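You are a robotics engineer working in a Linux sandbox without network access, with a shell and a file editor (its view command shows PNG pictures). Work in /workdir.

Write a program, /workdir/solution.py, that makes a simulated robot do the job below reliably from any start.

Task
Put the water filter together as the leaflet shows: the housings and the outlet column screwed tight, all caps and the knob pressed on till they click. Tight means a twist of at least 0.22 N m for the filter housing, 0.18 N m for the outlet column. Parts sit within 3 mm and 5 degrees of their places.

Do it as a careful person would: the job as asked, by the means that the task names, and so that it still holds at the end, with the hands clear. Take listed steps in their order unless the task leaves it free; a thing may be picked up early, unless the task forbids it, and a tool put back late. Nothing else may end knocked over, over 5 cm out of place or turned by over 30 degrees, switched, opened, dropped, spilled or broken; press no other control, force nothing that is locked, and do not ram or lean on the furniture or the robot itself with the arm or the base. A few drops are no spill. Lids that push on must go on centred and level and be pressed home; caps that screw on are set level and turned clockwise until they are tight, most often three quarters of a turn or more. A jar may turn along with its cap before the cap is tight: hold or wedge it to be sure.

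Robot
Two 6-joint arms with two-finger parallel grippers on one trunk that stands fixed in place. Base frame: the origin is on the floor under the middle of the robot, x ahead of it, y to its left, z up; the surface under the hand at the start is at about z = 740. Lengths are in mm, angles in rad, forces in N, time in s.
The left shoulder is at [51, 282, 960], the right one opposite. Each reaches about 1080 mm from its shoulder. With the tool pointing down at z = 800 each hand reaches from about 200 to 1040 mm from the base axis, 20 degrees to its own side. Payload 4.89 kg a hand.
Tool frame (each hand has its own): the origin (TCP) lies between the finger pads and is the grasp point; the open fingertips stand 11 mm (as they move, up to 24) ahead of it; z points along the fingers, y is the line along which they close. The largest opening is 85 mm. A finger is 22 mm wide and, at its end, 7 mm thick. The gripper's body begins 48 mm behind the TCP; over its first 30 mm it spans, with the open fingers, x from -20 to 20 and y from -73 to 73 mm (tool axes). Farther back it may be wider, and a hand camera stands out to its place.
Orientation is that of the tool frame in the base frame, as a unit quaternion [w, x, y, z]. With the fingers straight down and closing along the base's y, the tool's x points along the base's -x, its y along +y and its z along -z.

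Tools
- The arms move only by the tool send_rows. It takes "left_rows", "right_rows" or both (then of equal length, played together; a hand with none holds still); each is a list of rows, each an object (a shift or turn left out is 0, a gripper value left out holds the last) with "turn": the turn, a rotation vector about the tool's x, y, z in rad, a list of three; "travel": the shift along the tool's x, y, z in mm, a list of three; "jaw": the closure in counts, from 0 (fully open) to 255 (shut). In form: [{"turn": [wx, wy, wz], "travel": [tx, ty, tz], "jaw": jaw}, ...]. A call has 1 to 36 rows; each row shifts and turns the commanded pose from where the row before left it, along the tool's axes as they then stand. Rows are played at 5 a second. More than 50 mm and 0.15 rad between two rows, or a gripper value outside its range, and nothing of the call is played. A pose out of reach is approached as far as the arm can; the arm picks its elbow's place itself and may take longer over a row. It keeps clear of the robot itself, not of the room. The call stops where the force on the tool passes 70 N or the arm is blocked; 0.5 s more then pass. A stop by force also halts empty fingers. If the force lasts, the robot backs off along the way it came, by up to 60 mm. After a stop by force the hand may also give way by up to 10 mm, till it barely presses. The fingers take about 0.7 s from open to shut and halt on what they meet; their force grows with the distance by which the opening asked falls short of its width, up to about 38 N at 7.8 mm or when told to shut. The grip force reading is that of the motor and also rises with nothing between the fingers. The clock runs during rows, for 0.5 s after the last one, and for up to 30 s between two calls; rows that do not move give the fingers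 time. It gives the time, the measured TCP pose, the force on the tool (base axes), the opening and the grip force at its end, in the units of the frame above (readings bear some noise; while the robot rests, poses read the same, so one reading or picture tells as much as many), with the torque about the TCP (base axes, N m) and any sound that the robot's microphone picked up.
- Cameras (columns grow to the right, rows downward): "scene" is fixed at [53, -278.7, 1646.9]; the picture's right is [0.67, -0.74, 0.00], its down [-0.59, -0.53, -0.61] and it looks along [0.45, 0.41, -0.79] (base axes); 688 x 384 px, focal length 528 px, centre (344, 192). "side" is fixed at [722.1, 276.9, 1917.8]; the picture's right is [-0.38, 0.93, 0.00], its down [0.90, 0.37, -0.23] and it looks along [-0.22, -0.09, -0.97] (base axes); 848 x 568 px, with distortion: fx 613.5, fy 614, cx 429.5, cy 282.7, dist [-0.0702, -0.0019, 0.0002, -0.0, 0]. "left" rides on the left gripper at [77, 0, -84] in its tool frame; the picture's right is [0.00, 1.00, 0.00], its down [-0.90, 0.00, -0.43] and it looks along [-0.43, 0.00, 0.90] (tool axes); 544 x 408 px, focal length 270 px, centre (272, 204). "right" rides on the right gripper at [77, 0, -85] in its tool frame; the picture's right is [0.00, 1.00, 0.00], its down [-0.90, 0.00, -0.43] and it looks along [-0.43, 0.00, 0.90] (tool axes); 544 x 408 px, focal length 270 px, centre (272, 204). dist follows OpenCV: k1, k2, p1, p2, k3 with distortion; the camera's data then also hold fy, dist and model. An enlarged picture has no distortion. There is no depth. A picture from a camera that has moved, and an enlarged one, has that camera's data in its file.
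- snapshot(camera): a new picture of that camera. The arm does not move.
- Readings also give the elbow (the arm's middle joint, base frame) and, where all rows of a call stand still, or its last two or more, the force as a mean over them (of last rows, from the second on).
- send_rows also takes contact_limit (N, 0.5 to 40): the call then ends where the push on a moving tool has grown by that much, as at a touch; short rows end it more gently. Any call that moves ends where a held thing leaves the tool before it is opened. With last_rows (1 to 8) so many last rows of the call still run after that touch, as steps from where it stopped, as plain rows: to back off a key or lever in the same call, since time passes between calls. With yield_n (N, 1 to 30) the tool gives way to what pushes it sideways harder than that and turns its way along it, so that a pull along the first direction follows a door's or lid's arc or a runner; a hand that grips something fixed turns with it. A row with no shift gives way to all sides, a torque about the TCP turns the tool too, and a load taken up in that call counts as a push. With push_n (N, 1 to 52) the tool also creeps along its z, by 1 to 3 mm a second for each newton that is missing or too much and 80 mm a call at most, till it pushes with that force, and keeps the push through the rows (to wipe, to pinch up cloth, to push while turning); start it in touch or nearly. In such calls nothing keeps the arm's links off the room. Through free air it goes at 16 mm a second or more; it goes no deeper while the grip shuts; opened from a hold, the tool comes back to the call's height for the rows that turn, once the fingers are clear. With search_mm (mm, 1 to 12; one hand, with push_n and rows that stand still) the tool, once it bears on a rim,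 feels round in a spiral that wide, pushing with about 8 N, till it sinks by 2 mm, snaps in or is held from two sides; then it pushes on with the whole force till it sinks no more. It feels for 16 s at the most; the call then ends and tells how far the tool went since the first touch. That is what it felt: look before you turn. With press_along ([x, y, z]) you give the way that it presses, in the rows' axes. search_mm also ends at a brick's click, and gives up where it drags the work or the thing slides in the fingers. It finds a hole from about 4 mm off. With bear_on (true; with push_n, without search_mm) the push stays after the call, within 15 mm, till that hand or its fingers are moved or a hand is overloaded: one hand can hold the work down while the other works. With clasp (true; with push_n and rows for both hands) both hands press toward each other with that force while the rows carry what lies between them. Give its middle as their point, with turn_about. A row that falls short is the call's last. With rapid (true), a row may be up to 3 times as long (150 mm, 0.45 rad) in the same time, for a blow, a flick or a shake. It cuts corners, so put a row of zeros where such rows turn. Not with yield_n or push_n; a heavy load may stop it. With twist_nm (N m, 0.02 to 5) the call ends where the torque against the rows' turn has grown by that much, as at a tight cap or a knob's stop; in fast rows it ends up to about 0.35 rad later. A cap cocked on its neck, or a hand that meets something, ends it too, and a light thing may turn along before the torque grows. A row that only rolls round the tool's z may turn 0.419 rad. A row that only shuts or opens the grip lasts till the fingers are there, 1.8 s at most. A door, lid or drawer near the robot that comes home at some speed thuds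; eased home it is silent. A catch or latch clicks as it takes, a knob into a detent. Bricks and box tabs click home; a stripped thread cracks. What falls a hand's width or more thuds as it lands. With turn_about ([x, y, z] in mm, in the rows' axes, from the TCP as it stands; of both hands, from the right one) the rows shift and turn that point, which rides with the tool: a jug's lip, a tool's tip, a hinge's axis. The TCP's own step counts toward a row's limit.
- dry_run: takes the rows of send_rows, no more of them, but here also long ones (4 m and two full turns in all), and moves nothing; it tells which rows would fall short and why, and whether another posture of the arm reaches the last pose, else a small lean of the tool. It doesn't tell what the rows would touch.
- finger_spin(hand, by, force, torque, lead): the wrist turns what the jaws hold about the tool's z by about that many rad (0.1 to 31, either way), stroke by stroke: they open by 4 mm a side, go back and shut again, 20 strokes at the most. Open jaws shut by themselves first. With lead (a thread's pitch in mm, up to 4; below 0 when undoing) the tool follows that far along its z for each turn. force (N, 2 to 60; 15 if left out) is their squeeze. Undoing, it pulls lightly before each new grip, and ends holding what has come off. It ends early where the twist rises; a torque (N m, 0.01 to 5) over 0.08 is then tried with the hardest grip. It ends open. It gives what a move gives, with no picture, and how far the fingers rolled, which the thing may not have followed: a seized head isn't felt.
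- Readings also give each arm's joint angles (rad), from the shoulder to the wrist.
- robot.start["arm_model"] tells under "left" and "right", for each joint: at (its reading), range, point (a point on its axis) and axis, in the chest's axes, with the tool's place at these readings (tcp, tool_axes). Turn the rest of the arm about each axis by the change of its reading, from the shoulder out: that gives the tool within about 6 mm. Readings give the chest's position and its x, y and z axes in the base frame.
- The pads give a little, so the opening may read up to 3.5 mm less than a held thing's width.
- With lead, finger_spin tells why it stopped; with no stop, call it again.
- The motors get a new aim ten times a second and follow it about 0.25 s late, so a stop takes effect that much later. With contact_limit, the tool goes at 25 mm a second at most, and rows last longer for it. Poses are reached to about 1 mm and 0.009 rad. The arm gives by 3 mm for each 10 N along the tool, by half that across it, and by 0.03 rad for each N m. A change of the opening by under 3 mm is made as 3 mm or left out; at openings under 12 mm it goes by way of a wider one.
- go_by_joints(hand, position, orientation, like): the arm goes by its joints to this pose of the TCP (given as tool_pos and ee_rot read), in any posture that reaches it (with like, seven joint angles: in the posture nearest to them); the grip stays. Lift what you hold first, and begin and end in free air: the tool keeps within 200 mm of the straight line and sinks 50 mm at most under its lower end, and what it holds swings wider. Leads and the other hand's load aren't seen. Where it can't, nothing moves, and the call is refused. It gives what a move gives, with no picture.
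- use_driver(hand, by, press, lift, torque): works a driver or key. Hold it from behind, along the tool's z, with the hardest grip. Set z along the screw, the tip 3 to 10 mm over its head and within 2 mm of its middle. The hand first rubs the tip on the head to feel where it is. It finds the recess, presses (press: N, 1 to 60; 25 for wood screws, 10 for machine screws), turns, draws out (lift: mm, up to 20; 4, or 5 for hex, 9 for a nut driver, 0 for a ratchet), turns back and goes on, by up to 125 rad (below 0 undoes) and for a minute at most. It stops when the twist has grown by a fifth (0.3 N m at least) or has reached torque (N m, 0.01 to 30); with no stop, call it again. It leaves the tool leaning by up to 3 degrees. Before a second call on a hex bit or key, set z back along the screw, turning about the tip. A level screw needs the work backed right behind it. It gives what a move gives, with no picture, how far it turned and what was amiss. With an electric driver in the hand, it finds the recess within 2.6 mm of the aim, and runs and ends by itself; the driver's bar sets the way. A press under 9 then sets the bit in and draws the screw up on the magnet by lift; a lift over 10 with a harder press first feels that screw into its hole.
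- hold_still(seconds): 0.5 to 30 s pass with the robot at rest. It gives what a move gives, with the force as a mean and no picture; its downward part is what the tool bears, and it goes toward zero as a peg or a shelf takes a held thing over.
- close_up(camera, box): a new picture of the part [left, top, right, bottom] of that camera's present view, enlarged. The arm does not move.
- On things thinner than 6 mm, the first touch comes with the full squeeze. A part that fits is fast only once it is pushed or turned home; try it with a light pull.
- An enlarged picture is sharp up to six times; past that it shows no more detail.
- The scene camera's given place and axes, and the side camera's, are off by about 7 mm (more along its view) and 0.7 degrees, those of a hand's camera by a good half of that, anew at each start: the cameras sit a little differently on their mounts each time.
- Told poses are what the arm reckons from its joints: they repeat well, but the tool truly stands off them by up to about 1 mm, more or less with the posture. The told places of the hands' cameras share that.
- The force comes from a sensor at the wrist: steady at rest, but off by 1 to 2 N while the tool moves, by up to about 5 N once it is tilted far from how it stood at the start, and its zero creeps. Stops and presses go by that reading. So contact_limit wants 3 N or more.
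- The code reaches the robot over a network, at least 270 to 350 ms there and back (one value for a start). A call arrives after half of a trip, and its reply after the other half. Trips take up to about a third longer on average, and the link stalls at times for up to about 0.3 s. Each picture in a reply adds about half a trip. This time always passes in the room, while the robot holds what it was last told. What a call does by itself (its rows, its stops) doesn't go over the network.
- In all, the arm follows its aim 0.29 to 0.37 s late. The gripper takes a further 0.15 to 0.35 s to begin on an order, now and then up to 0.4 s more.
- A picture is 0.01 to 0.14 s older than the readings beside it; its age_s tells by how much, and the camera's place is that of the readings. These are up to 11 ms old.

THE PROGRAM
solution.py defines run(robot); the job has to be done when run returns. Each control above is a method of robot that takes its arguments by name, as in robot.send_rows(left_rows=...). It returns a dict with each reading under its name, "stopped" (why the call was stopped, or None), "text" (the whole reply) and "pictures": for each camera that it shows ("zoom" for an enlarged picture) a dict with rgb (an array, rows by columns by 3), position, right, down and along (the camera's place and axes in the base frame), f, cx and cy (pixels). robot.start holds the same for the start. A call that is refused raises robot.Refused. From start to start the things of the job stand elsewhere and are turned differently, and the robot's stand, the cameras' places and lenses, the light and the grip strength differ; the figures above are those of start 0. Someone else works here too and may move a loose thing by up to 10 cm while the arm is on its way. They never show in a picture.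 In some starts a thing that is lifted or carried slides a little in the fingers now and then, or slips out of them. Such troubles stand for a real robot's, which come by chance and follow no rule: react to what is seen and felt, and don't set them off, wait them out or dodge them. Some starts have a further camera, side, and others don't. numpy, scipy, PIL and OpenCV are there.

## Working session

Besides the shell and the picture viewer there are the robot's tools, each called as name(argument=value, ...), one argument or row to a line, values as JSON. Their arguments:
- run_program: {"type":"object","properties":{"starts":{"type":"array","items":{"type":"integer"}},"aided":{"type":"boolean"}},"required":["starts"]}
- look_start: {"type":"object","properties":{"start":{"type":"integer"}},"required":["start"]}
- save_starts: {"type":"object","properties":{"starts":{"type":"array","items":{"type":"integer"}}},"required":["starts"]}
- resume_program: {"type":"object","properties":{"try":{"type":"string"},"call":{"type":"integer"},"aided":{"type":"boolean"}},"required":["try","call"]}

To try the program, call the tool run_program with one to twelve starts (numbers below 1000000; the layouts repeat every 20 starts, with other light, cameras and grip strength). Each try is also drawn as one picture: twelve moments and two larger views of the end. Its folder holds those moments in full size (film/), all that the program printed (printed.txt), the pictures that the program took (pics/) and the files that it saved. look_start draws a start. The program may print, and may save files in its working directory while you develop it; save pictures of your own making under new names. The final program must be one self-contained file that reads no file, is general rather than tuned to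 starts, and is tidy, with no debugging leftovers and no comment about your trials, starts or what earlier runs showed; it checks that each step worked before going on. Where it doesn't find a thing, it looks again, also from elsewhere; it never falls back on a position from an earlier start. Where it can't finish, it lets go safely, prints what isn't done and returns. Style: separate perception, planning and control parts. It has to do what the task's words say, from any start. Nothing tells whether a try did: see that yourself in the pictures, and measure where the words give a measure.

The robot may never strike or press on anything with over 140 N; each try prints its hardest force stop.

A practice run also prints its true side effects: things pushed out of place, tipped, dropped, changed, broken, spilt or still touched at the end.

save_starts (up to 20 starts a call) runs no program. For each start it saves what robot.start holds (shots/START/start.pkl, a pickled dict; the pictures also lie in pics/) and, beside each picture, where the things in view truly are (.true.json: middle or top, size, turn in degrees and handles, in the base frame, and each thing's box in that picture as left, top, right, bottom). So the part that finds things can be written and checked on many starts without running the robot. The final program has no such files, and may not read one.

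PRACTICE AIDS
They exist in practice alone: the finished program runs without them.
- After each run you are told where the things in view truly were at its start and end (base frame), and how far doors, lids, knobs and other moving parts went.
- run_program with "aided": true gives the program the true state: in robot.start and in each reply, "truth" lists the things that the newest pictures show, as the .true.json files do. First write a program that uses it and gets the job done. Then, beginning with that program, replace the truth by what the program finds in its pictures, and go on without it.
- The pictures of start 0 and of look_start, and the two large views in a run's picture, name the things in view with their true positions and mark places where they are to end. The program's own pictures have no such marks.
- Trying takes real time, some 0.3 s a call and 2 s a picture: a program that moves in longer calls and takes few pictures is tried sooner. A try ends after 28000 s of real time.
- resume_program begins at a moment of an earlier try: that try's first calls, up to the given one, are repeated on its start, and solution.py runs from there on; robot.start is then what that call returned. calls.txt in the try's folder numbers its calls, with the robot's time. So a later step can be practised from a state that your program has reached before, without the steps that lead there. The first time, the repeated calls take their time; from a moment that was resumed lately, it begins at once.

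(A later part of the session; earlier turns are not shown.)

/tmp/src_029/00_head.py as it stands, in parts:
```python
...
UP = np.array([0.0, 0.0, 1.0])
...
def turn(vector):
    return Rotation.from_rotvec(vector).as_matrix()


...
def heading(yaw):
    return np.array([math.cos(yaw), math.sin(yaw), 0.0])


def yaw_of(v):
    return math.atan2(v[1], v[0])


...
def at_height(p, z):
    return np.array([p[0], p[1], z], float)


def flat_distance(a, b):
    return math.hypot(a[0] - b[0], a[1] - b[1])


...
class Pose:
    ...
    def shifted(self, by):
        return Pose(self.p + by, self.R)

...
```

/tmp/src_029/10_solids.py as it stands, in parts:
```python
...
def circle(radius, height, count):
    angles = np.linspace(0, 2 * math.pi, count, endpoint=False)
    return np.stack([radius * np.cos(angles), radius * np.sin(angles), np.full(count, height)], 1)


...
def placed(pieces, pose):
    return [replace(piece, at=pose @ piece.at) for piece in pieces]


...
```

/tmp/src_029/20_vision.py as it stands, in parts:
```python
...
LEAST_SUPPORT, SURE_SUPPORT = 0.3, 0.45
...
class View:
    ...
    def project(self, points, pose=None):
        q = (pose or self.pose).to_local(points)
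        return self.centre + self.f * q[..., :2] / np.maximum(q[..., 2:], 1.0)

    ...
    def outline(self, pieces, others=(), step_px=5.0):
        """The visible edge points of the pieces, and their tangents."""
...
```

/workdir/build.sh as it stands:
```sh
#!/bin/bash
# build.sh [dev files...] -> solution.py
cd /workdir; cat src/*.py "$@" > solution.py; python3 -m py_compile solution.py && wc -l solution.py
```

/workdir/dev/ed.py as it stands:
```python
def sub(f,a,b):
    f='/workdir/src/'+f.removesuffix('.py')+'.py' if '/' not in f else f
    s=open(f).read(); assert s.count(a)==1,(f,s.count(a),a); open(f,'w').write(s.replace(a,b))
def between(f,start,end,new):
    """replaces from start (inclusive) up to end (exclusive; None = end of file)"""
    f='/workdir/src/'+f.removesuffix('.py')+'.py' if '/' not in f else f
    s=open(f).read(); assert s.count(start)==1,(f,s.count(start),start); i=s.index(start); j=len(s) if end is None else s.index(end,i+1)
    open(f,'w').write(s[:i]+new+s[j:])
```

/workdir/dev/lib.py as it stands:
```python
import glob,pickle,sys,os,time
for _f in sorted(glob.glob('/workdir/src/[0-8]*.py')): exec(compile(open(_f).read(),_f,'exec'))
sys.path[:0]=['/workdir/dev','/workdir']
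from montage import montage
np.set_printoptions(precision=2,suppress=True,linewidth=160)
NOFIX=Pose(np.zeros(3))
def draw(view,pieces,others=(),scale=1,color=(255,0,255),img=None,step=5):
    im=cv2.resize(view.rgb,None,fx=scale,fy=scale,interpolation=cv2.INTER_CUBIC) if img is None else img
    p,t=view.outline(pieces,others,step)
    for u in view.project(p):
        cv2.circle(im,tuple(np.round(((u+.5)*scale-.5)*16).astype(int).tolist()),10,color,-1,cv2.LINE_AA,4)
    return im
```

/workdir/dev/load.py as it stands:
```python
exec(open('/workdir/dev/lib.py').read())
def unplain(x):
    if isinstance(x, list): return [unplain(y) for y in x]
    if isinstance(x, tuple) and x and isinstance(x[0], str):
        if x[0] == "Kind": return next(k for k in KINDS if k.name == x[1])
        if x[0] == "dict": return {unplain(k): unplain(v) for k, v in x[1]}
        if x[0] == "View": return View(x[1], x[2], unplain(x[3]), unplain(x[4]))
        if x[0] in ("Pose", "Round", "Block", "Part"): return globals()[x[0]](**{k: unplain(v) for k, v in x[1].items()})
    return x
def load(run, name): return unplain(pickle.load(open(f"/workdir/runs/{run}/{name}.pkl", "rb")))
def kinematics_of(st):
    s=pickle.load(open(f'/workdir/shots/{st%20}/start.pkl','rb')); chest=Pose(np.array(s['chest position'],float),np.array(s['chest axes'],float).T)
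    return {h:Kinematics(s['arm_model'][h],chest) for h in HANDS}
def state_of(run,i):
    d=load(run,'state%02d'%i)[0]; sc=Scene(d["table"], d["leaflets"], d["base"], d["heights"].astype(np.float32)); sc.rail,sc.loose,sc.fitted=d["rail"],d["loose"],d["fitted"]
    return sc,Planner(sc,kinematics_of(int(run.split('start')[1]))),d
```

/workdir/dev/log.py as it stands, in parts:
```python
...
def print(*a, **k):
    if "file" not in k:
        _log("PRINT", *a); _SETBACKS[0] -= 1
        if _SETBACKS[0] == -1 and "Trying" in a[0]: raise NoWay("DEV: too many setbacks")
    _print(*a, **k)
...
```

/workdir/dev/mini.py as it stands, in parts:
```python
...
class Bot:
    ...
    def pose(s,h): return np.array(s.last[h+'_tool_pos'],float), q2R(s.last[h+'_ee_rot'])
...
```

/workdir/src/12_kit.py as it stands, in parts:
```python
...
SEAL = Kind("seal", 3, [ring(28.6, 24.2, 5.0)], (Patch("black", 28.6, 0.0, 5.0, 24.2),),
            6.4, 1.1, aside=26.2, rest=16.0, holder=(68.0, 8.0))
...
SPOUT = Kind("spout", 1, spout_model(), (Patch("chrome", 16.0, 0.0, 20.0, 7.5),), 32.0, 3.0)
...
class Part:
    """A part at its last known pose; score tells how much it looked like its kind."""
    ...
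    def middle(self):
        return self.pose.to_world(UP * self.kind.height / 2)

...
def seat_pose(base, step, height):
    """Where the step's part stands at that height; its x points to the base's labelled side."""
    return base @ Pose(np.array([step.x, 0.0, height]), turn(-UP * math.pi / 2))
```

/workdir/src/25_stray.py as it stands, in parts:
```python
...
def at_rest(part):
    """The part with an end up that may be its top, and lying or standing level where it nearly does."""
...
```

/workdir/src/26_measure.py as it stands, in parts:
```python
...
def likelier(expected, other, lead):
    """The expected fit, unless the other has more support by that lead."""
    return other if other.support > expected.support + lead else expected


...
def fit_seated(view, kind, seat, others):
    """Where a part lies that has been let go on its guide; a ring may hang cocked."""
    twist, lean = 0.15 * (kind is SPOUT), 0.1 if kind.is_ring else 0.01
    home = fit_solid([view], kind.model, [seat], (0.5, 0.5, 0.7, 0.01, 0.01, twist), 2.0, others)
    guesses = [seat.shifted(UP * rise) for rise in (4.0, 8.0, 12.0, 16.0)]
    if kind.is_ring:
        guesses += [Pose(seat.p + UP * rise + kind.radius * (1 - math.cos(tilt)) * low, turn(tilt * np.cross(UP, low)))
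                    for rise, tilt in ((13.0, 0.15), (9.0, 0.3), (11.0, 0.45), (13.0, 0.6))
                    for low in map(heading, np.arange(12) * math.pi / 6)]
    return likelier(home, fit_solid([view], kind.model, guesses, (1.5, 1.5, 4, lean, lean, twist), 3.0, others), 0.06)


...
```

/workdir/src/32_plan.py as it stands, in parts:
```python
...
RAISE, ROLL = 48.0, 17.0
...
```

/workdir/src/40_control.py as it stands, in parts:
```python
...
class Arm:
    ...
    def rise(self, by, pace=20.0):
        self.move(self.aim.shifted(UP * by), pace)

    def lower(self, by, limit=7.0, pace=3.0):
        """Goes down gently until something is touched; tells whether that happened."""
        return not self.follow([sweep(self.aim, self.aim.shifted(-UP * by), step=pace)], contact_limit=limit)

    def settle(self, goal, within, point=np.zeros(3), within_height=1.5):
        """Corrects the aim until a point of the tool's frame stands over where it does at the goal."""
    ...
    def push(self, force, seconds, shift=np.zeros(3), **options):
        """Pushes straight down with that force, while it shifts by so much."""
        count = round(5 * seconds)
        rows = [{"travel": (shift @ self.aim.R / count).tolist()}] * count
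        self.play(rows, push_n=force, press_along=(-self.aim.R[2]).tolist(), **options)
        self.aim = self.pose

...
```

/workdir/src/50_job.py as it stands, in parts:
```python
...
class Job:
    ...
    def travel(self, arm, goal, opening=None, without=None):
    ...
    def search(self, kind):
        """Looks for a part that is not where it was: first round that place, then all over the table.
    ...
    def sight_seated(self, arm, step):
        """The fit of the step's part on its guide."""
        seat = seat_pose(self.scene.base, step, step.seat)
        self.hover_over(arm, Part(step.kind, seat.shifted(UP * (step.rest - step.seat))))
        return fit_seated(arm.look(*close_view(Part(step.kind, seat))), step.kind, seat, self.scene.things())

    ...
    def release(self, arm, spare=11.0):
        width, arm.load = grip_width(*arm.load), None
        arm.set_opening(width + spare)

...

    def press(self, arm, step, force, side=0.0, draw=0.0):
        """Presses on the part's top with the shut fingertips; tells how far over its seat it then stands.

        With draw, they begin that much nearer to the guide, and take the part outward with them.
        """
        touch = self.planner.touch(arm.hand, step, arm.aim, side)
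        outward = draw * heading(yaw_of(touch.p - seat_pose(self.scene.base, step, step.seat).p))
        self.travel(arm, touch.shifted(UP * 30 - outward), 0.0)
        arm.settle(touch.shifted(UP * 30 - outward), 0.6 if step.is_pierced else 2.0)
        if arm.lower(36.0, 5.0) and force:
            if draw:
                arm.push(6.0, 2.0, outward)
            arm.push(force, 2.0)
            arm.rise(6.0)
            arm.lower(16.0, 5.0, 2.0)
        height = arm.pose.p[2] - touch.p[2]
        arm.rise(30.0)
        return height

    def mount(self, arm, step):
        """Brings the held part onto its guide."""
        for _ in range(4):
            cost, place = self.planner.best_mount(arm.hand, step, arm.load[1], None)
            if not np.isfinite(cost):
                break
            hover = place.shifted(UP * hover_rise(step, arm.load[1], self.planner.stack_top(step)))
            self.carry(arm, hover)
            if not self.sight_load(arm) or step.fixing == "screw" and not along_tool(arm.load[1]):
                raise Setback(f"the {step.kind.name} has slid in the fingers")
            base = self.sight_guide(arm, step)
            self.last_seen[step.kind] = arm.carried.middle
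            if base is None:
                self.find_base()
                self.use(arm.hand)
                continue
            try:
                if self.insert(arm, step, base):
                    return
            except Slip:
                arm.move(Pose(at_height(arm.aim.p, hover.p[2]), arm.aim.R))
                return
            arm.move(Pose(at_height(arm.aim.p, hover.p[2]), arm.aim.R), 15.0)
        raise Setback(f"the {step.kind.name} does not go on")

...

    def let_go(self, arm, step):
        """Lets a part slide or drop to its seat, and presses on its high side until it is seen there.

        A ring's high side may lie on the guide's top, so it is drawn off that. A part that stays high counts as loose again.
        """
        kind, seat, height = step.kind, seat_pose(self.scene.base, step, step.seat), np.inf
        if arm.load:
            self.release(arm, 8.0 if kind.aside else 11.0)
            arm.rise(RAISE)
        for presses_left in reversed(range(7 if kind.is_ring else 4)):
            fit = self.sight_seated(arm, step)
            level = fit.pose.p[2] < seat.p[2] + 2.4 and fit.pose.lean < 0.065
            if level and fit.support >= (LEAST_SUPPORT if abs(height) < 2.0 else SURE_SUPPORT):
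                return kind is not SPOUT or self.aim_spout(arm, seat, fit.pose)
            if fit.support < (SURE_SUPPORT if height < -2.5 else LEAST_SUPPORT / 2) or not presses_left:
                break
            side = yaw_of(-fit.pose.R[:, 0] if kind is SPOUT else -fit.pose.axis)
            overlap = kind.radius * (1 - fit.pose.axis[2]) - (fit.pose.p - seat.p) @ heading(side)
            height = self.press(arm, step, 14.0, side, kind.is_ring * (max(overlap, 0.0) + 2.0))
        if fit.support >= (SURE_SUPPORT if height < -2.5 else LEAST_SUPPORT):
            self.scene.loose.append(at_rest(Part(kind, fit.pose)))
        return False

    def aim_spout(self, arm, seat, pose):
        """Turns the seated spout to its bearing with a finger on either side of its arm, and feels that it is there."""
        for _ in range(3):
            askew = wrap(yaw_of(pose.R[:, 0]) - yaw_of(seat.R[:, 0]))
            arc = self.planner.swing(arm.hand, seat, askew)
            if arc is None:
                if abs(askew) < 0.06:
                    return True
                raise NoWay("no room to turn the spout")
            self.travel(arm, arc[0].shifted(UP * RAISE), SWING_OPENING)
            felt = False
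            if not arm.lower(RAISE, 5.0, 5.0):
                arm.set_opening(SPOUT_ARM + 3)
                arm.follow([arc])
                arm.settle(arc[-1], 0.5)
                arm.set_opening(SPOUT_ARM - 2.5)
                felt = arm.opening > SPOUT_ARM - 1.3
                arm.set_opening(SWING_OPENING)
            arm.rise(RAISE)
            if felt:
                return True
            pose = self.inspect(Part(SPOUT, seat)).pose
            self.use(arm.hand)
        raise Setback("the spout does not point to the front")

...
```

```bash
cd /workdir; cat runs/03[234]_*/log.txt | cut -c1-170
```

```text
c73 t187    seated v001 d [ 0.72  0.04 12.14] turn [ -16.93  -16.63 -171.68] sup 0.79 scale 1.001
c76 t195       send_rows {'contact_limit': 5.0} {'stopped': 'touch'} [585.2, 354.9, 813.2] F [0.4, -0.4, 0.4] open 0.0
c77 t198       send_rows {'push_n': 6.0} {} [582.8, 352.2, 801.6] F [0.3, 2.6, 4.9] open 0.0
c78 t200       send_rows {'push_n': 14.0} {} [582.7, 352.1, 801.4] F [0.5, 0.6, 14.5] open 0.0
c80 t203       send_rows {'contact_limit': 5.0} {'stopped': 'touch'} [581.7, 352.4, 801.8] F [0.5, 0.1, 0.3] open 0.0
c81 t205    press 0.7 14.0 draw 3.6 snappop
c83 t206    seated v002 d [ 0.3  -0.47  0.33] turn [-0.08 -0.1  -0.  ] sup 0.62 scale 1.002
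c83 t206 PRINT Stopped: DEV: case done. Not fitted: seal, seal, seal, riser pipe, riser pipe, riser pipe, sediment cartridge, carbon cartridge, resin cartridge, retainer 
c73 t236    seated v001 d [ 3.69  2.31 13.3 ] turn [ -34.    -17.73 -169.7 ] sup 0.83 scale 1.000
c77 t245       send_rows {'contact_limit': 5.0} {'stopped': 'touch'} [582.9, 365.7, 818.7] F [0.5, -0.3, 0.6] open 0.0
c78 t248       send_rows {'push_n': 6.0} {} [575.1, 361.6, 815.2] F [1.0, 0.3, -0.7] open 0.0
c79 t251       send_rows {'push_n': 14.0} {} [575.8, 361.5, 802.3] F [-2.6, -0.1, 12.5] open 0.0
c81 t254       send_rows {'contact_limit': 5.0} {'stopped': 'touch'} [575.7, 361.4, 803.1] F [1.0, 0.8, 0.8] open 0.0
c82 t255    press 2.0 14.0 draw 9.1 snappop
c84 t257    seated v002 d [-3.37 -2.51 12.56] turn [  39.79    1.14 -169.95] sup 0.78 scale 0.999
c87 t265       send_rows {'contact_limit': 5.0} {'stopped': 'touch'} [634.4, 381.7, 818.9] F [0.4, 0.0, 0.1] open 0.0
c88 t268       send_rows {'push_n': 6.0} {} [642.7, 381.8, 814.4] F [0.2, 0.4, -0.3] open 0.0
c89 t271       send_rows {'push_n': 14.0} {} [643.5, 382.3, 802.5] F [-0.8, 1.8, 14.5] open 0.0
c91 t274       send_rows {'contact_limit': 5.0} {'stopped': 'touch'} [643.6, 382.4, 803.2] F [0.9, 0.0, 1.4] open 0.0
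c92 t275    press 2.1 14.0 draw 8.5 snappop
c94 t276    seated v003 d [ 4.62  0.76 13.81] turn [ -39.34   -2.05 -170.05] sup 0.85 scale 1.000
c97 t284       send_rows {'contact_limit': 5.0} {'stopped': 'touch'} [579.8, 376.1, 819.0] F [0.9, 0.4, 0.2] open 0.0
c98 t287       send_rows {'push_n': 6.0} {} [569.9, 375.0, 815.3] F [1.0, 0.5, 0.2] open 0.0
c99 t290       send_rows {'push_n': 14.0} {} [570.7, 375.5, 802.2] F [-0.2, 0.5, 14.7] open 0.0
c101 t292       send_rows {'contact_limit': 5.0} {'stopped': 'touch'} [569.6, 375.1, 803.1] F [1.2, 0.3, 1.2] open 0.0
c102 t294    press 2.0 14.0 draw 9.6 snappop
c104 t295    seated v004 d [-2.85 -0.61 12.88] turn [  35.42   11.03 -171.87] sup 0.90 scale 1.000
c106 t301       send_rows {'contact_limit': 5.0} {'stopped': 'touch'} [633.6, 389.1, 818.8] F [0.4, -0.2, 1.0] open 0.0
c107 t304       send_rows {'push_n': 6.0} {} [640.1, 392.3, 813.8] F [0.5, 0.5, -0.6] open 0.0
c108 t307       send_rows {'push_n': 14.0} {} [640.6, 391.8, 802.4] F [-1.8, 0.7, 12.4] open 0.0
c110 t310       send_rows {'contact_limit': 5.0} {'stopped': 'touch'} [640.4, 391.3, 803.2] F [1.0, 0.0, 1.5] open 0.0
c111 t311    press 2.1 14.0 draw 7.4 snappop
c113 t313    seated v005 d [ 1.24  0.48 11.75] turn [ -31.75  -11.79 -169.96] sup 0.81 scale 1.001
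c115 t320       send_rows {'contact_limit': 5.0} {'stopped': 'touch'} [578.7, 367.1, 817.8] F [0.1, 0.1, -0.5] open 0.0
c116 t323       send_rows {'push_n': 6.0} {} [573.3, 364.5, 805.6] F [1.2, -0.3, 0.2] open 0.0
c117 t326       send_rows {'push_n': 14.0} {} [573.3, 364.6, 801.4] F [-2.9, 0.0, 12.6] open 0.0
c119 t329       send_rows {'contact_limit': 5.0} {'stopped': 'touch'} [573.1, 364.6, 801.7] F [1.0, -0.4, 0.3] open 0.0
c120 t330    press 0.6 14.0 draw 5.5 snappop
c122 t332    seated v006 d [ 0.56 -0.66  0.57] turn [ 0.2  -0.03  0.  ] sup 0.64 scale 1.002
c122 t332 PRINT Stopped: DEV: case done. Not fitted: seal, seal, seal, riser pipe, riser pipe, riser pipe, sediment cartridge, carbon cartridge, resin cartridge, retainer
c96 t217    seated v001 d [-0.36  0.2   9.24] turn [ 22.92  -3.16 171.17] sup 0.84 scale 1.001
c98 t224       send_rows {'contact_limit': 5.0} {'stopped': 'touch'} [416.1, 257.9, 817.1] F [-0.6, 0.2, 0.3] open 0.0
c99 t226       send_rows {'push_n': 6.0} {} [413.2, 258.6, 806.1] F [-0.6, 0.4, 0.0] open 0.0
c100 t230       send_rows {'push_n': 14.0} {} [413.5, 258.6, 800.5] F [-4.0, 1.3, 14.9] open 0.0
c102 t232       send_rows {'contact_limit': 5.0} {'stopped': 'touch'} [413.5, 258.4, 800.8] F [-0.2, -0.3, 0.7] open 0.0
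c103 t234    press -0.3 14.0 draw 2.6 snappop
c105 t236    seated v002 d [-0.53  0.75 -0.23] turn [-0.17  0.03  0.  ] sup 0.67 scale 1.004
c105 t236 PRINT Stopped: DEV: case done. Not fitted: seal, seal, riser pipe, riser pipe, riser pipe, sediment cartridge, carbon cartridge, resin cartridge, retainer cap, 
```

```bash
cd /workdir && cat > /tmp/e9.py <<'EOF'
exec(open('/workdir/dev/ed.py').read())
sub('50_job','kind.is_ring * (max(overlap, 0.0) + 2.0))','kind.is_ring * (0.65 * np.clip(overlap, 0, 10) + 2.0))')
sub('50_job','arm.push(6.0, 2.0, outward)','arm.push(6.0, 0.8 * draw, outward)')
EOF
python3 /tmp/e9.py && ./build.sh dev/log.py dev/state.py
```

```text
2726 solution.py
```

resume_program(
  try="030_start32",
  call=126,
)

```text
start 32: the program ran to its end; ended at 388 s after 62 calls; force stops 0; side effects: none; picture: runs/035_start32/film.png
truly, at the start (base frame, mm): filter base middle [595.0, 281.0, 764.0], turned -96.0 degrees; housing seal middle [403.0, 338.0, 758.0], turned -90.0 degrees; riser pipe middle [467.0, -96.0, 798.0], turned -53.0 degrees; sediment cartridge middle [327.0, 389.0, 776.0], turned -77.0 degrees; housing seal middle [403.0, 250.0, 758.0], turned -90.0 degrees; riser pipe middle [503.0, -69.0, 798.0], turned -53.0 degrees; carbon cartridge middle [327.0, 580.0, 776.0], turned -83.0 degrees; housing seal middle [403.0, 162.0, 758.0], turned -90.0 degrees; riser pipe middle [539.0, -42.0, 798.0], turned -53.0 degrees; resin cartridge middle [322.0, 469.0, 776.0], turned -147.0 degrees; outlet washer middle [403.0, 95.0, 758.0], turned -90.0 degrees; filter spout middle [390.0, -197.0, 760.0], turned -79.0 degrees; retainer cap middle [350.0, -17.0, 748.0], turned -145.0 degrees; filter housing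 middle [442.0, 664.0, 769.0], turned -153.0 degrees; retainer cap middle [659.0, -157.0, 748.0], turned -178.0 degrees; filter housing middle [574.0, 558.0, 769.0], turned -96.0 degrees
truly, at the end (base frame, mm): filter base middle [596.0, 281.0, 764.0], turned -96.0 degrees; housing seal middle [403.0, 338.0, 758.0], turned -90.0 degrees; riser pipe middle [467.0, -96.0, 798.0], turned -53.0 degrees; sediment cartridge middle [327.0, 389.0, 776.0], turned -77.0 degrees; housing seal middle [403.0, 250.0, 758.0], turned -90.0 degrees; riser pipe middle [503.0, -69.0, 798.0], turned -53.0 degrees; carbon cartridge middle [327.0, 580.0, 776.0], turned -83.0 degrees; housing seal middle [615.0, 385.0, 787.0], turned -63.0 degrees; riser pipe middle [539.0, -42.0, 798.0], turned -53.0 degrees; resin cartridge middle [322.0, 469.0, 776.0], turned -147.0 degrees; outlet washer middle [403.0, 95.0, 758.0], turned -90.0 degrees; filter spout middle [390.0, -197.0, 760.0], turned -79.0 degrees; retainer cap middle [350.0, -17.0, 748.0], turned -145.0 degrees; filter housing middle [442.0, 664.0, 769.0], turned -153.0 degrees; retainer cap middle [659.0, -157.0, 748.0], turned -178.0 degrees; filter housing middle [574.0, 558.0, 769.0], turned -96.0 degrees
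result False snappop
Stopped: no grasp reaches the seal. Not fitted: seal, seal, seal, riser pipe, riser pipe, riser pipe, sediment cartridge, carbon cartridge, resin cartridge, retainer cap, retainer cap, retainer cap, housing, housing, housing, outlet washer, outlet column, spout, knob.
calls 133 clock 387.7 real 235
```

```bash
cd /workdir; cat runs/035_*/log.txt | cut -c1-150
```

```text
c73 t236    seated v001 d [ 3.68  2.25 13.34] turn [ -33.98  -17.72 -169.71] sup 0.84 scale 1.000
c77 t245       send_rows {'contact_limit': 5.0} {'stopped': 'touch'} [580.6, 363.8, 822.9] F [0.6, 0.1, -0.9] open 0.0
c78 t251       send_rows {'push_n': 6.0} {} [574.7, 360.0, 796.8] F [-0.7, 0.0, 7.7] open 0.0
c79 t254       send_rows {'push_n': 14.0} {} [574.7, 360.0, 796.7] F [-2.0, 0.0, 12.6] open 0.0
c81 t257       send_rows {'contact_limit': 5.0} {'stopped': 'touch'} [574.5, 359.9, 796.9] F [0.1, 0.0, 0.0] open 0.0
c82 t258    press -4.2 14.0 draw 6.6 snappop
c84 t260    seated v002 d [ 4.8   2.84 13.78] turn [ -34.46  -19.6  -169.64] sup 0.85 scale 0.999
c86 t266       send_rows {'contact_limit': 5.0} {'stopped': 'touch'} [581.8, 364.0, 820.7] F [0.4, 0.1, -0.2] open 0.0
c87 t273       send_rows {'push_n': 6.0} {} [575.0, 359.8, 796.8] F [0.7, 2.0, 5.1] open 0.0
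c88 t276       send_rows {'push_n': 14.0} {} [575.0, 359.8, 796.7] F [-1.7, 1.9, 15.0] open 0.0
c90 t278       send_rows {'contact_limit': 5.0} {'stopped': 'touch'} [574.5, 358.9, 796.8] F [1.1, 0.1, -0.3] open 0.0
c91 t280    press -4.3 14.0 draw 7.5 snappop
c93 t281    seated v003 d [7.53 3.73 9.08] turn [ -43.08  -21.44 -167.14] sup 0.53 scale 0.996
c97 t291       send_rows {'contact_limit': 5.0} {'stopped': 'touch'} [582.4, 365.5, 814.0] F [0.8, 0.3, 0.7] open 0.0
c98 t299       send_rows {'push_n': 6.0} {} [576.8, 362.2, 810.5] F [1.1, 0.8, 0.4] open 0.0
c99 t302       send_rows {'push_n': 14.0} {} [575.8, 362.1, 796.9] F [-4.0, 0.1, 15.6] open 0.0
c101 t304       send_rows {'contact_limit': 5.0} {'stopped': 'touch'} [575.8, 362.1, 797.1] F [0.2, 0.2, 0.3] open 0.0
c102 t305    press -4.0 14.0 draw 8.5 snappop
c104 t307    seated v004 d [7.52 3.41 9.57] turn [ -42.73  -21.31 -167.25] sup 0.57 scale 0.996
c106 t313       send_rows {'contact_limit': 5.0} {'stopped': 'touch'} [582.9, 365.5, 813.8] F [0.9, -0.1, 0.9] open 0.0
c107 t321       send_rows {'push_n': 6.0} {} [578.7, 362.9, 813.7] F [2.9, 2.9, 5.4] open 0.0
c108 t324       send_rows {'push_n': 14.0} {} [577.4, 362.8, 796.6] F [-2.6, 0.6, 13.2] open 0.0
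c110 t327       send_rows {'contact_limit': 5.0} {'stopped': 'touch'} [577.4, 362.8, 796.8] F [0.5, -0.1, 0.7] open 0.0
c111 t328    press -4.3 14.0 draw 8.5 snappop
c113 t330    seated v005 d [7.56 3.63 8.68] turn [ -42.88  -21.14 -167.19] sup 0.55 scale 0.996
c116 t338       send_rows {'contact_limit': 5.0} {'stopped': 'touch'} [581.9, 365.9, 813.9] F [0.2, 0.2, 1.0] open 0.0
c117 t346       send_rows {'push_n': 6.0} {} [578.3, 363.0, 813.6] F [3.4, 2.5, 5.0] open 0.0
c118 t349       send_rows {'push_n': 14.0} {} [576.0, 362.6, 796.7] F [-3.2, -0.3, 15.5] open 0.0
c120 t352       send_rows {'contact_limit': 5.0} {'stopped': 'touch'} [576.0, 362.6, 796.8] F [0.9, -0.2, 0.3] open 0.0
c121 t353    press -4.3 14.0 draw 8.5 snappop
c123 t355    seated v006 d [7.54 3.8  9.07] turn [ -43.03  -21.08 -167.14] sup 0.54 scale 0.996
c125 t362       send_rows {'contact_limit': 5.0} {'stopped': 'touch'} [582.2, 365.9, 814.0] F [0.5, 0.6, 0.1] open 0.0
c126 t369       send_rows {'push_n': 6.0} {} [578.9, 363.6, 813.7] F [3.2, 3.2, 7.3] open 0.0
c127 t372       send_rows {'push_n': 14.0} {} [578.9, 363.5, 813.7] F [0.8, 2.9, 14.6] open 0.0
c130 t377    press -4.2 14.0 draw 8.5 snappop
c132 t379    seated v007 d [7.96 3.71 8.66] turn [ -42.7   -20.64 -167.22] sup 0.58 scale 0.996
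c132 t379 ==== STEP 1 seal real 227 cpu 17 rss 231
c132 t379 PRINT Stopped: no grasp reaches the seal. Not fitted: seal, seal, seal, riser pipe, riser pipe, riser pipe, sediment cartridge, carbon cartr
```

```bash
cd /workdir && cat > /tmp/e10.py <<'EOF'
exec(open('/workdir/dev/ed.py').read())
between('50_job','    def press(self','    def mount(self','''    def poise(self, arm, step, side, inward):
        """Brings the shut fingertips over the part's top, that much nearer to the guide than on the seated part.

        Tells the pose at which they would lie on the seated part.
        """
        touch = self.planner.touch(arm.hand, step, arm.aim, side)
        to_guide = heading(yaw_of(seat_pose(self.scene.base, step, step.seat).p - touch.p))
        start = touch.shifted(UP * 30 + inward * to_guide)
        self.travel(arm, start, 0.0)
        arm.settle(start, 0.6 if step.is_pierced else 2.0)
        return touch

    def press(self, arm, step, force, side=0.0, draw=0.0):
        """Presses on the part's top with the shut fingertips; tells how far over its seat it then stands.

        With draw, they begin that much nearer to the guide, and wipe outward first.
        """
        touch = self.poise(arm, step, side, draw)
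        if arm.lower(36.0, 5.0) and force:
            if draw:
                arm.push(6.0, 2.0, at_height(touch.p - arm.pose.p, 0.0))
            arm.push(force, 2.0)
            arm.rise(6.0)
            arm.lower(16.0, 5.0, 2.0)
        height = arm.pose.p[2] - touch.p[2]
        arm.rise(30.0)
        return height

    def centre(self, arm, step, pose):
        """Presses a seal that hangs off its boss flat on the boss's top, and draws it to the middle."""
        shift = at_height(seat_pose(self.scene.base, step, step.seat).p - pose.p, 0.0)
        self.poise(arm, step, yaw_of(-pose.axis), np.linalg.norm(shift) + 16 * pose.lean)
        if arm.lower(16.0, 5.0):
            arm.push(6.0, 1.0)
            arm.push(6.0, 3.0, shift)
        arm.rise(30.0)

''')
between('50_job','    def let_go(self','    def aim_spout(self','''    def let_go(self, arm, step):
        """Lets a part slide or drop to its seat, and helps it on until it is seen there.

        A part that stays high counts as loose again.
        """
        kind, seat, height = step.kind, seat_pose(self.scene.base, step, step.seat), np.inf
        if arm.load:
            self.release(arm, 8.0 if kind.aside else 11.0)
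            arm.rise(RAISE)
        for presses_left in reversed(range(9 if kind is SEAL else 4)):
            fit = self.sight_seated(arm, step)
            level = fit.pose.p[2] < seat.p[2] + 2.4 and fit.pose.lean < 0.065
            if level and fit.support >= (LEAST_SUPPORT if abs(height) < 2.0 else SURE_SUPPORT):
                return kind is not SPOUT or self.aim_spout(arm, seat, fit.pose)
            if fit.support < (SURE_SUPPORT if height < -2.5 else LEAST_SUPPORT / 2) or not presses_left:
                break
            if kind is SEAL and flat_distance(fit.pose.p, seat.p) > 1.8 and not level:
                self.centre(arm, step, fit.pose)
            else:
                high_side = yaw_of(-fit.pose.R[:, 0] if kind is SPOUT else -fit.pose.axis)
                height = self.press(arm, step, 14.0, high_side, 14 * fit.pose.lean * (kind is SEAL and not level))
        if fit.support >= (SURE_SUPPORT if height < -2.5 else LEAST_SUPPORT):
            self.scene.loose.append(at_rest(Part(kind, fit.pose)))
        return False

''')
sub('26_measure','((13.0, 0.15), (9.0, 0.3), (11.0, 0.45), (13.0, 0.6))','((13.0, 0.15), (9.0, 0.3), (11.0, 0.45), (13.0, 0.65))')
sub('26_measure','kind.radius * (1 - math.cos(tilt)) * low','0.7 * kind.radius * tilt ** 2 * low')
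EOF
python3 /tmp/e10.py && grep -n "def at_height" -A4 src/00_head.py && tail -1 runs/035_start32/calls.txt && echo '_wrap(Job, "centre", lambda r, s, arm, step, pose: _log("   centre"))' > /tmp/l && sed -i '/^_wrap(Job, "take"/r /tmp/l' dev/log.py && python3 dev/cases.py 029_start32:1:185:let_go 029_start32:1:173.4:let_go 029_start32:1:233:let_go 029_start32:1:385:let_go 028_start27:2:215:let_go 029_start31:2:292:let_go 029_start39:19:1375:snap && ./build.sh dev/log.py dev/state.py; cat > /tmp/c3.py <<'EOF'
exec(open('/workdir/dev/load.py').read())
ims=[]
for run,n in [('035_start32',2),('035_start32',3),('035_start32',7),('030_start32',2),('029_start32',8),('033_start32',2)]:
    view,kind,seat,others=load(run,'v%03d'%n)
    r=fit_seated(view,kind,seat,others); print(run,n,(r.pose.p-seat.p).round(1),'%.2f %.2f'%(r.pose.lean,r.support))
    im=view.rgb.copy()
    for u in view.project(view.outline(placed(kind.model,r.pose),others,8)[0]): cv2.circle(im,tuple(np.round(u*16).astype(int).tolist()),14,(255,0,255),-1,cv2.LINE_AA,4)
    ims.append(im)
cv2.imwrite('pics/m.png',cv2.resize(np.hstack(ims[:3]),None,fx=.72,fy=.72)[...,::-1])
EOF
python3 /tmp/c3.py
```

```text
53:def at_height(p, z):
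54-    return np.array([p[0], p[1], z], float)
55-
56-
57-def flat_distance(a, b):
188 387.7 s send_rows
2748 solution.py
035_start32 2 [ 4.9  2.9 13.7] 0.46 0.84
035_start32 3 [ 6.7  3.4 11.6] 0.65 0.34
035_start32 7 [ 2.9 -0.1  1.4] 0.03 0.30
030_start32 2 [ 1.6 -0.1 11.9] 0.37 0.78
029_start32 8 [-0.6  0.3 11.6] 0.22 0.74
033_start32 2 [-3.9 -2.4 13.7] 0.46 0.97
```

View /workdir/pics/m.png

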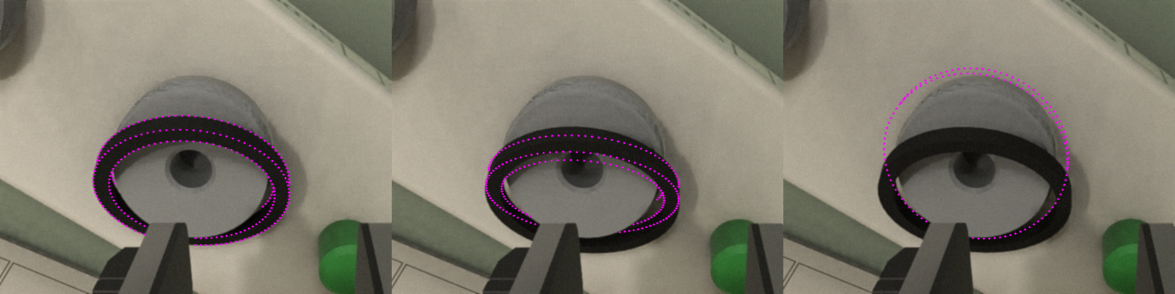

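```bash
cd /workdir && cat > /tmp/e11.py <<'EOF'
exec(open('/workdir/dev/ed.py').read())
between('26_measure','        guesses += [Pose(seat.p + UP * rise + 0.7','    return likelier(home','''        hangs = (13.0, 0.15, 0.0), (9.0, 0.3, 0.03), (12.0, 0.42, 0.07), (13.5, 0.46, 0.2), (13.5, 0.46, 0.38)
        guesses += [Pose(seat.p + UP * rise + aside * kind.radius * low, turn(tilt * np.cross(UP, low)))
                    for rise, tilt, aside in hangs for low in map(heading, np.arange(12) * math.pi / 6)]
''')
EOF
python3 /tmp/e11.py && ./build.sh dev/log.py dev/state.py && python3 /tmp/c3.py && python3 - <<'EOF'
exec(open('/workdir/dev/load.py').read())
import glob,re
# regression: all seated rings of the last two batches
rows=[]
for f in sorted(glob.glob('runs/02[89]_*/v*_seated_seal.jpg')+glob.glob('runs/02[89]_*/v*_seated_outlet_washer.jpg')):
    run,n=f.split('/')[1],f.split('/')[2][:4]
    if run=='029_start32': continue
    view,kind,seat,others=load(run,n); r=fit_seated(view,kind,seat,others)
    old=re.search(r'seated %s d \[\s*\S+\s+\S+\s+(\S+?)\s*\].*sup (\S+)'%n,open(f'runs/{run}/log.txt').read())
    z=r.pose.p[2]-seat.p[2]; rows.append(r.support)
    if (z>2.4 or r.pose.lean>0.065)!=(float(old[1])>2.4) or r.support<0.5: print(run,n,kind.name,(r.pose.p-seat.p).round(1),'%.2f %.2f'%(r.pose.lean,r.support),old.groups())
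print(len(rows),np.percentile(rows,[0,10,50]))
EOF
```

```text
2748 solution.py
035_start32 2 [ 4.9  2.9 13.5] 0.46 0.84
035_start32 3 [ 7.6  4.3 14.1] 0.46 0.84
035_start32 7 [ 7.6  4.2 14.1] 0.46 0.84
030_start32 2 [ 1.5 -0.2 12. ] 0.37 0.78
029_start32 8 [-0.3 -0.1  9.8] 0.26 0.67
033_start32 2 [-4.1 -2.4 13.9] 0.46 0.97
75 [0.67 0.71 0.8 ]
```

resume_program(
  try="035_start32",
  call=188,
)

```text
start 32: the program ran to its end; ended at 450 s after 27 calls; force stops 0; side effects: none; picture: runs/036_start32/film.png
truly, at the start (base frame, mm): filter base middle [595.0, 281.0, 764.0], turned -96.0 degrees; housing seal middle [403.0, 338.0, 758.0], turned -90.0 degrees; riser pipe middle [467.0, -96.0, 798.0], turned -53.0 degrees; sediment cartridge middle [327.0, 389.0, 776.0], turned -77.0 degrees; housing seal middle [403.0, 250.0, 758.0], turned -90.0 degrees; riser pipe middle [503.0, -69.0, 798.0], turned -53.0 degrees; carbon cartridge middle [327.0, 580.0, 776.0], turned -83.0 degrees; housing seal middle [403.0, 162.0, 758.0], turned -90.0 degrees; riser pipe middle [539.0, -42.0, 798.0], turned -53.0 degrees; resin cartridge middle [322.0, 469.0, 776.0], turned -147.0 degrees; outlet washer middle [403.0, 95.0, 758.0], turned -90.0 degrees; filter spout middle [390.0, -197.0, 760.0], turned -79.0 degrees; retainer cap middle [350.0, -17.0, 748.0], turned -145.0 degrees; filter housing middle [442.0, 664.0, 769.0], turned -153.0 degrees; retainer cap middle [659.0, -157.0, 748.0], turned -178.0 degrees; filter housing middle [574.0, 558.0, 769.0], turned -96.0 degrees
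truly, at the end (base frame, mm): filter base middle [596.0, 281.0, 764.0], turned -96.0 degrees; housing seal middle [403.0, 338.0, 758.0], turned -90.0 degrees; riser pipe middle [467.0, -96.0, 798.0], turned -53.0 degrees; sediment cartridge middle [327.0, 389.0, 776.0], turned -77.0 degrees; housing seal middle [403.0, 250.0, 758.0], turned -90.0 degrees; riser pipe middle [503.0, -69.0, 798.0], turned -53.0 degrees; carbon cartridge middle [327.0, 580.0, 776.0], turned -83.0 degrees; housing seal middle [607.0, 380.0, 774.0], turned -63.0 degrees; riser pipe middle [539.0, -42.0, 798.0], turned -53.0 degrees; resin cartridge middle [322.0, 469.0, 776.0], turned -147.0 degrees; outlet washer middle [403.0, 95.0, 758.0], turned -90.0 degrees; filter spout middle [390.0, -197.0, 760.0], turned -79.0 degrees; retainer cap middle [350.0, -17.0, 748.0], turned -145.0 degrees; filter housing middle [442.0, 664.0, 769.0], turned -153.0 degrees; retainer cap middle [659.0, -157.0, 748.0], turned -178.0 degrees; filter housing middle [574.0, 558.0, 769.0], turned -96.0 degrees
result True snappop
Stopped: DEV: case done. Not fitted: seal, seal, seal, riser pipe, riser pipe, riser pipe, sediment cartridge, carbon cartridge, resin cartridge, retainer cap, retainer cap, retainer cap, housing, housing, housing, outlet washer, outlet column, spout, knob.
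calls 98 clock 449.4 real 270
```

```bash
cd /workdir; cat runs/036_*/log.txt | cut -c1-150
```

```text
c73 t391    seated v001 d [ 7.71  4.52 13.87] turn [ -34.72  -18.46 -169.54] sup 0.82 scale 0.998
c76 t399       send_rows {'contact_limit': 5.0} {'stopped': 'touch'} [589.0, 369.1, 818.9] F [0.6, 0.2, 1.2] open 0.0
c77 t401       send_rows {'push_n': 6.0} {} [589.0, 369.1, 818.8] F [-0.6, 0.2, 5.0] open 0.0
c78 t405       send_rows {'push_n': 6.0} {} [583.1, 364.8, 819.0] F [2.0, 2.1, 8.0] open 0.0
c79 t407    centre
c81 t408    seated v002 d [ 3.61  0.73 14.09] turn [ -32.71  -15.61 -169.96] sup 0.42 scale 0.999
c83 t415       send_rows {'contact_limit': 5.0} {'stopped': 'touch'} [583.7, 366.7, 818.8] F [0.7, 0.0, 0.1] open 0.0
c84 t417       send_rows {'push_n': 6.0} {} [583.8, 366.8, 818.7] F [-0.9, -0.1, 4.9] open 0.0
c85 t421       send_rows {'push_n': 6.0} {} [581.4, 366.4, 818.5] F [1.5, -2.6, 6.1] open 0.0
c86 t422    centre
c88 t424    seated v003 d [ 1.34  0.5  12.03] turn [ -29.71  -13.15 -170.57] sup 0.80 scale 1.000
c90 t432       send_rows {'contact_limit': 5.0} {'stopped': 'touch'} [578.6, 365.4, 813.8] F [0.3, 0.2, 0.6] open 0.0
c91 t434       send_rows {'push_n': 6.0} {} [574.6, 363.3, 809.1] F [0.5, 0.4, -0.4] open 0.0
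c92 t437       send_rows {'push_n': 14.0} {} [575.0, 363.2, 801.2] F [-3.1, -0.3, 12.6] open 0.0
c94 t440       send_rows {'contact_limit': 5.0} {'stopped': 'touch'} [574.9, 363.2, 801.5] F [0.3, 0.1, 0.4] open 0.0
c95 t441    press 0.4 14.0 draw 5.3 snappop
c97 t443    seated v004 d [ 0.78 -0.01  0.66] turn [ 0.09 -0.28 -0.  ] sup 0.76 scale 1.001
c97 t443 PRINT Stopped: DEV: case done. Not fitted: seal, seal, seal, riser pipe, riser pipe, riser pipe, sediment cartridge, carbon cartridge, resin 
```

```bash
cd /workdir && cp -r src /tmp/src_036; tail -14 runs/029_start39/log.txt | cut -c1-190; sed -n 509,513p runs/029_start39/calls.txt; grep -c pop runs/0[12]*/log.txt | grep -v ":0"
```

```text
c478 t1314    insert True foot 151.4 rest 152.0
c482 t1319    seated v074 d [ 0.23 -0.6   0.86] turn [-0.37 -1.25 -0.31] sup 0.67 scale 1.003
c490 t1334 ==== STEP 19 knob real 2778 cpu 63 rss 430
c490 t1334 knob 146.0 left  [ 683. -169.  767.] -30/-0 50.0 -> [548.  54. 940.] -30/0 cost 0.6 real 2778
c492 t1338    sight v075 [ 682.9  -168.2   739.89] d [-0.09  0.76  0.09] dyaw 0.0 sup 0.91 scale 1.004
c496 t1346    take True 29.6 34.8
c498 t1349    held  v076 d [ 0.12  0.6  -0.08] turn [0.03 0.17 0.  ] sup 0.83 scale 1.002
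c499 t1349    guide v077 d [ 0.01 -0.03  0.47] alone [0.04 0.09 0.16] sup 0.77 scale 1.013
c505 t1360    insert True foot 173.7 rest 176.0
c506 t1364       send_rows {'push_n': 36.0} {'heard': 'snap'} [548.0, 52.8, 935.2] F [-4.6, 4.3, 36.5] open 29.6
c507 t1367       send_rows {} {'heard': 'pop'} [548.0, 52.7, 935.4] F [0.0, 0.1, -0.3] open 41.2
c510 t1374       send_rows {'contact_limit': 5.0} {'stopped': 'touch'} [548.1, 53.3, 957.2] F [0.2, 0.9, 0.6] open 0.0
c511 t1375    press 0.8 0.0 snappop
c511 t1375 PRINT The filter is put together.
509 1370.2 s send_rows
510 1373.5 s send_rows
511 1374.8 s send_rows
512 1378.3 s send_rows
runs/027_start6/log.txt:2
runs/029_start39/log.txt:2
```

resume_program(
  try="029_start39",
  call=511,
)

```text
start 39: the program ran to its end; ended at 1390 s after 7 calls; force stops 0; side effects: none; picture: runs/037_start39/film.png
truly, at the start (base frame, mm): filter base middle [538.0, 196.0, 764.0], turned -85.0 degrees; housing seal middle [418.0, 313.0, 758.0], turned -91.0 degrees; riser pipe middle [497.0, -54.0, 798.0], turned -93.0 degrees; sediment cartridge middle [323.0, 320.0, 776.0], turned -153.0 degrees; housing seal middle [417.0, 225.0, 758.0], turned -91.0 degrees; riser pipe middle [542.0, -57.0, 798.0], turned -93.0 degrees; carbon cartridge middle [615.0, 653.0, 776.0], turned 134.0 degrees; housing seal middle [416.0, 137.0, 758.0], turned -91.0 degrees; riser pipe middle [587.0, -59.0, 798.0], turned -93.0 degrees; resin cartridge middle [462.0, 552.0, 776.0], turned 6.0 degrees; outlet washer middle [415.0, 70.0, 758.0], turned -91.0 degrees; filter spout middle [609.0, -163.0, 760.0], turned -7.0 degrees; retainer cap middle [416.0, -207.0, 748.0], turned 126.0 degrees; filter housing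 middle [357.0, 583.0, 769.0], turned 149.0 degrees; retainer cap middle [368.0, 1.0, 748.0], turned 72.0 degrees; filter housing middle [505.0, 471.0, 769.0], turned -178.0 degrees
truly, at the end (base frame, mm): filter base middle [535.0, 197.0, 764.0], turned -85.0 degrees; housing seal middle [533.0, 212.0, 774.0], turned -106.0 degrees; riser pipe middle [542.0, 125.0, 824.0], turned -78.0 degrees; sediment cartridge middle [526.0, 296.0, 825.0], turned -166.0 degrees; housing seal middle [526.0, 296.0, 774.0], turned -90.0 degrees; riser pipe middle [534.0, 211.0, 824.0], turned -78.0 degrees; carbon cartridge middle [534.0, 211.0, 825.0], turned 165.0 degrees; housing seal middle [542.0, 126.0, 774.0], turned -15.0 degrees; riser pipe middle [526.0, 296.0, 824.0], turned -61.0 degrees; resin cartridge middle [542.0, 126.0, 825.0], turned -38.0 degrees; outlet washer middle [549.0, 53.0, 774.0], turned 24.0 degrees; filter spout middle [510.0, 50.0, 912.0], turned -87.0 degrees; retainer cap middle [542.0, 125.0, 870.0], turned -159.0 degrees; filter housing middle [542.0, 125.0, 834.0], turned -163.0 degrees; retainer cap middle [534.0, 211.0, 870.0], turned 118.0 degrees; filter housing middle [526.0, 296.0, 834.0], turned 178.0 degrees
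result True snappopsnap
Stopped: DEV: case done. Not fitted: knob.
calls 497 clock 1390.1 real 2554
```

```bash
cd /workdir; cat runs/037_*/log.txt | cut -c1-170
```

```text
c492 t1380       send_rows {'contact_limit': 5.0} {'stopped': 'touch'} [548.7, 53.6, 957.2] F [0.4, 0.2, 0.3] open 0.0
c493 t1383       send_rows {'push_n': 36.0} {'heard': 'snap'} [548.6, 53.9, 955.7] F [-5.3, 4.7, 36.3] open 0.0
c495 t1385       send_rows {'contact_limit': 5.0} {'stopped': 'touch'} [548.9, 53.9, 955.9] F [0.3, 1.2, 0.2] open 0.0
c496 t1387    press -0.5 36.0 draw 0.0 snappopsnap
c496 t1387 PRINT Stopped: DEV: case done. Not fitted: knob.
```

```bash
cd /workdir && grep -B4 -A3 "'pop'" runs/027_start6/log.txt | cut -c1-170; cat src/90_run.py; sed -n 1,22p src/00_head.py; ./build.sh dev/log.py; cp -r src /tmp/src_038
```

```text
c687 t1826    held  v121 d [-0.23 -0.54 -0.33] turn [0.21 0.   0.  ] sup 0.76 scale 1.001
c688 t1826    guide v122 d [-0.06  0.61  0.41] alone [0.09 0.05 0.06] sup 0.71 scale 1.011
c695 t1839    insert True foot 173.6 rest 176.0
c696 t1842       send_rows {'push_n': 36.0} {'heard': 'snap'} [516.6, 100.9, 934.7] F [-4.9, 2.9, 37.5] open 29.2
c697 t1845       send_rows {} {'heard': 'pop'} [516.6, 100.9, 934.7] F [-0.2, 0.2, 1.3] open 41.2
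c700 t1852       send_rows {'contact_limit': 5.0} {'stopped': 'touch'} [515.4, 100.6, 957.0] F [-0.1, 0.4, 2.0] open 0.0
c701 t1853    press 0.6 0.0 snappop


def run(robot):
    job, steps = Job(robot), leaflet_steps()
    try:
        job.survey()
        while steps:
            job.do(steps[0])
            steps.pop(0)
        print("The filter is put together.")
    except (Setback, NoWay, robot.Refused) as trouble:
        print(f"Stopped: {trouble}. Not fitted: {', '.join(step.kind.name for step in steps)}.")
    job.withdraw()
"""Puts the water filter together as its leaflet shows.

The file has four parts: the kit's geometry, perception, planning and control.
Lengths are in mm and angles in rad, in the robot's base frame unless said otherwise.
"""
import contextlib
import functools
import itertools
import math
from dataclasses import dataclass, field, replace

import cv2
import numpy as np
from scipy import ndimage
from scipy.optimize import least_squares
from scipy.spatial.transform import Rotation

TABLE_Z = 740.0
UP = np.array([0.0, 0.0, 1.0])
DOWN = np.diag([-1.0, 1.0, -1.0])
HANDS = ("left", "right")

2722 solution.py
```

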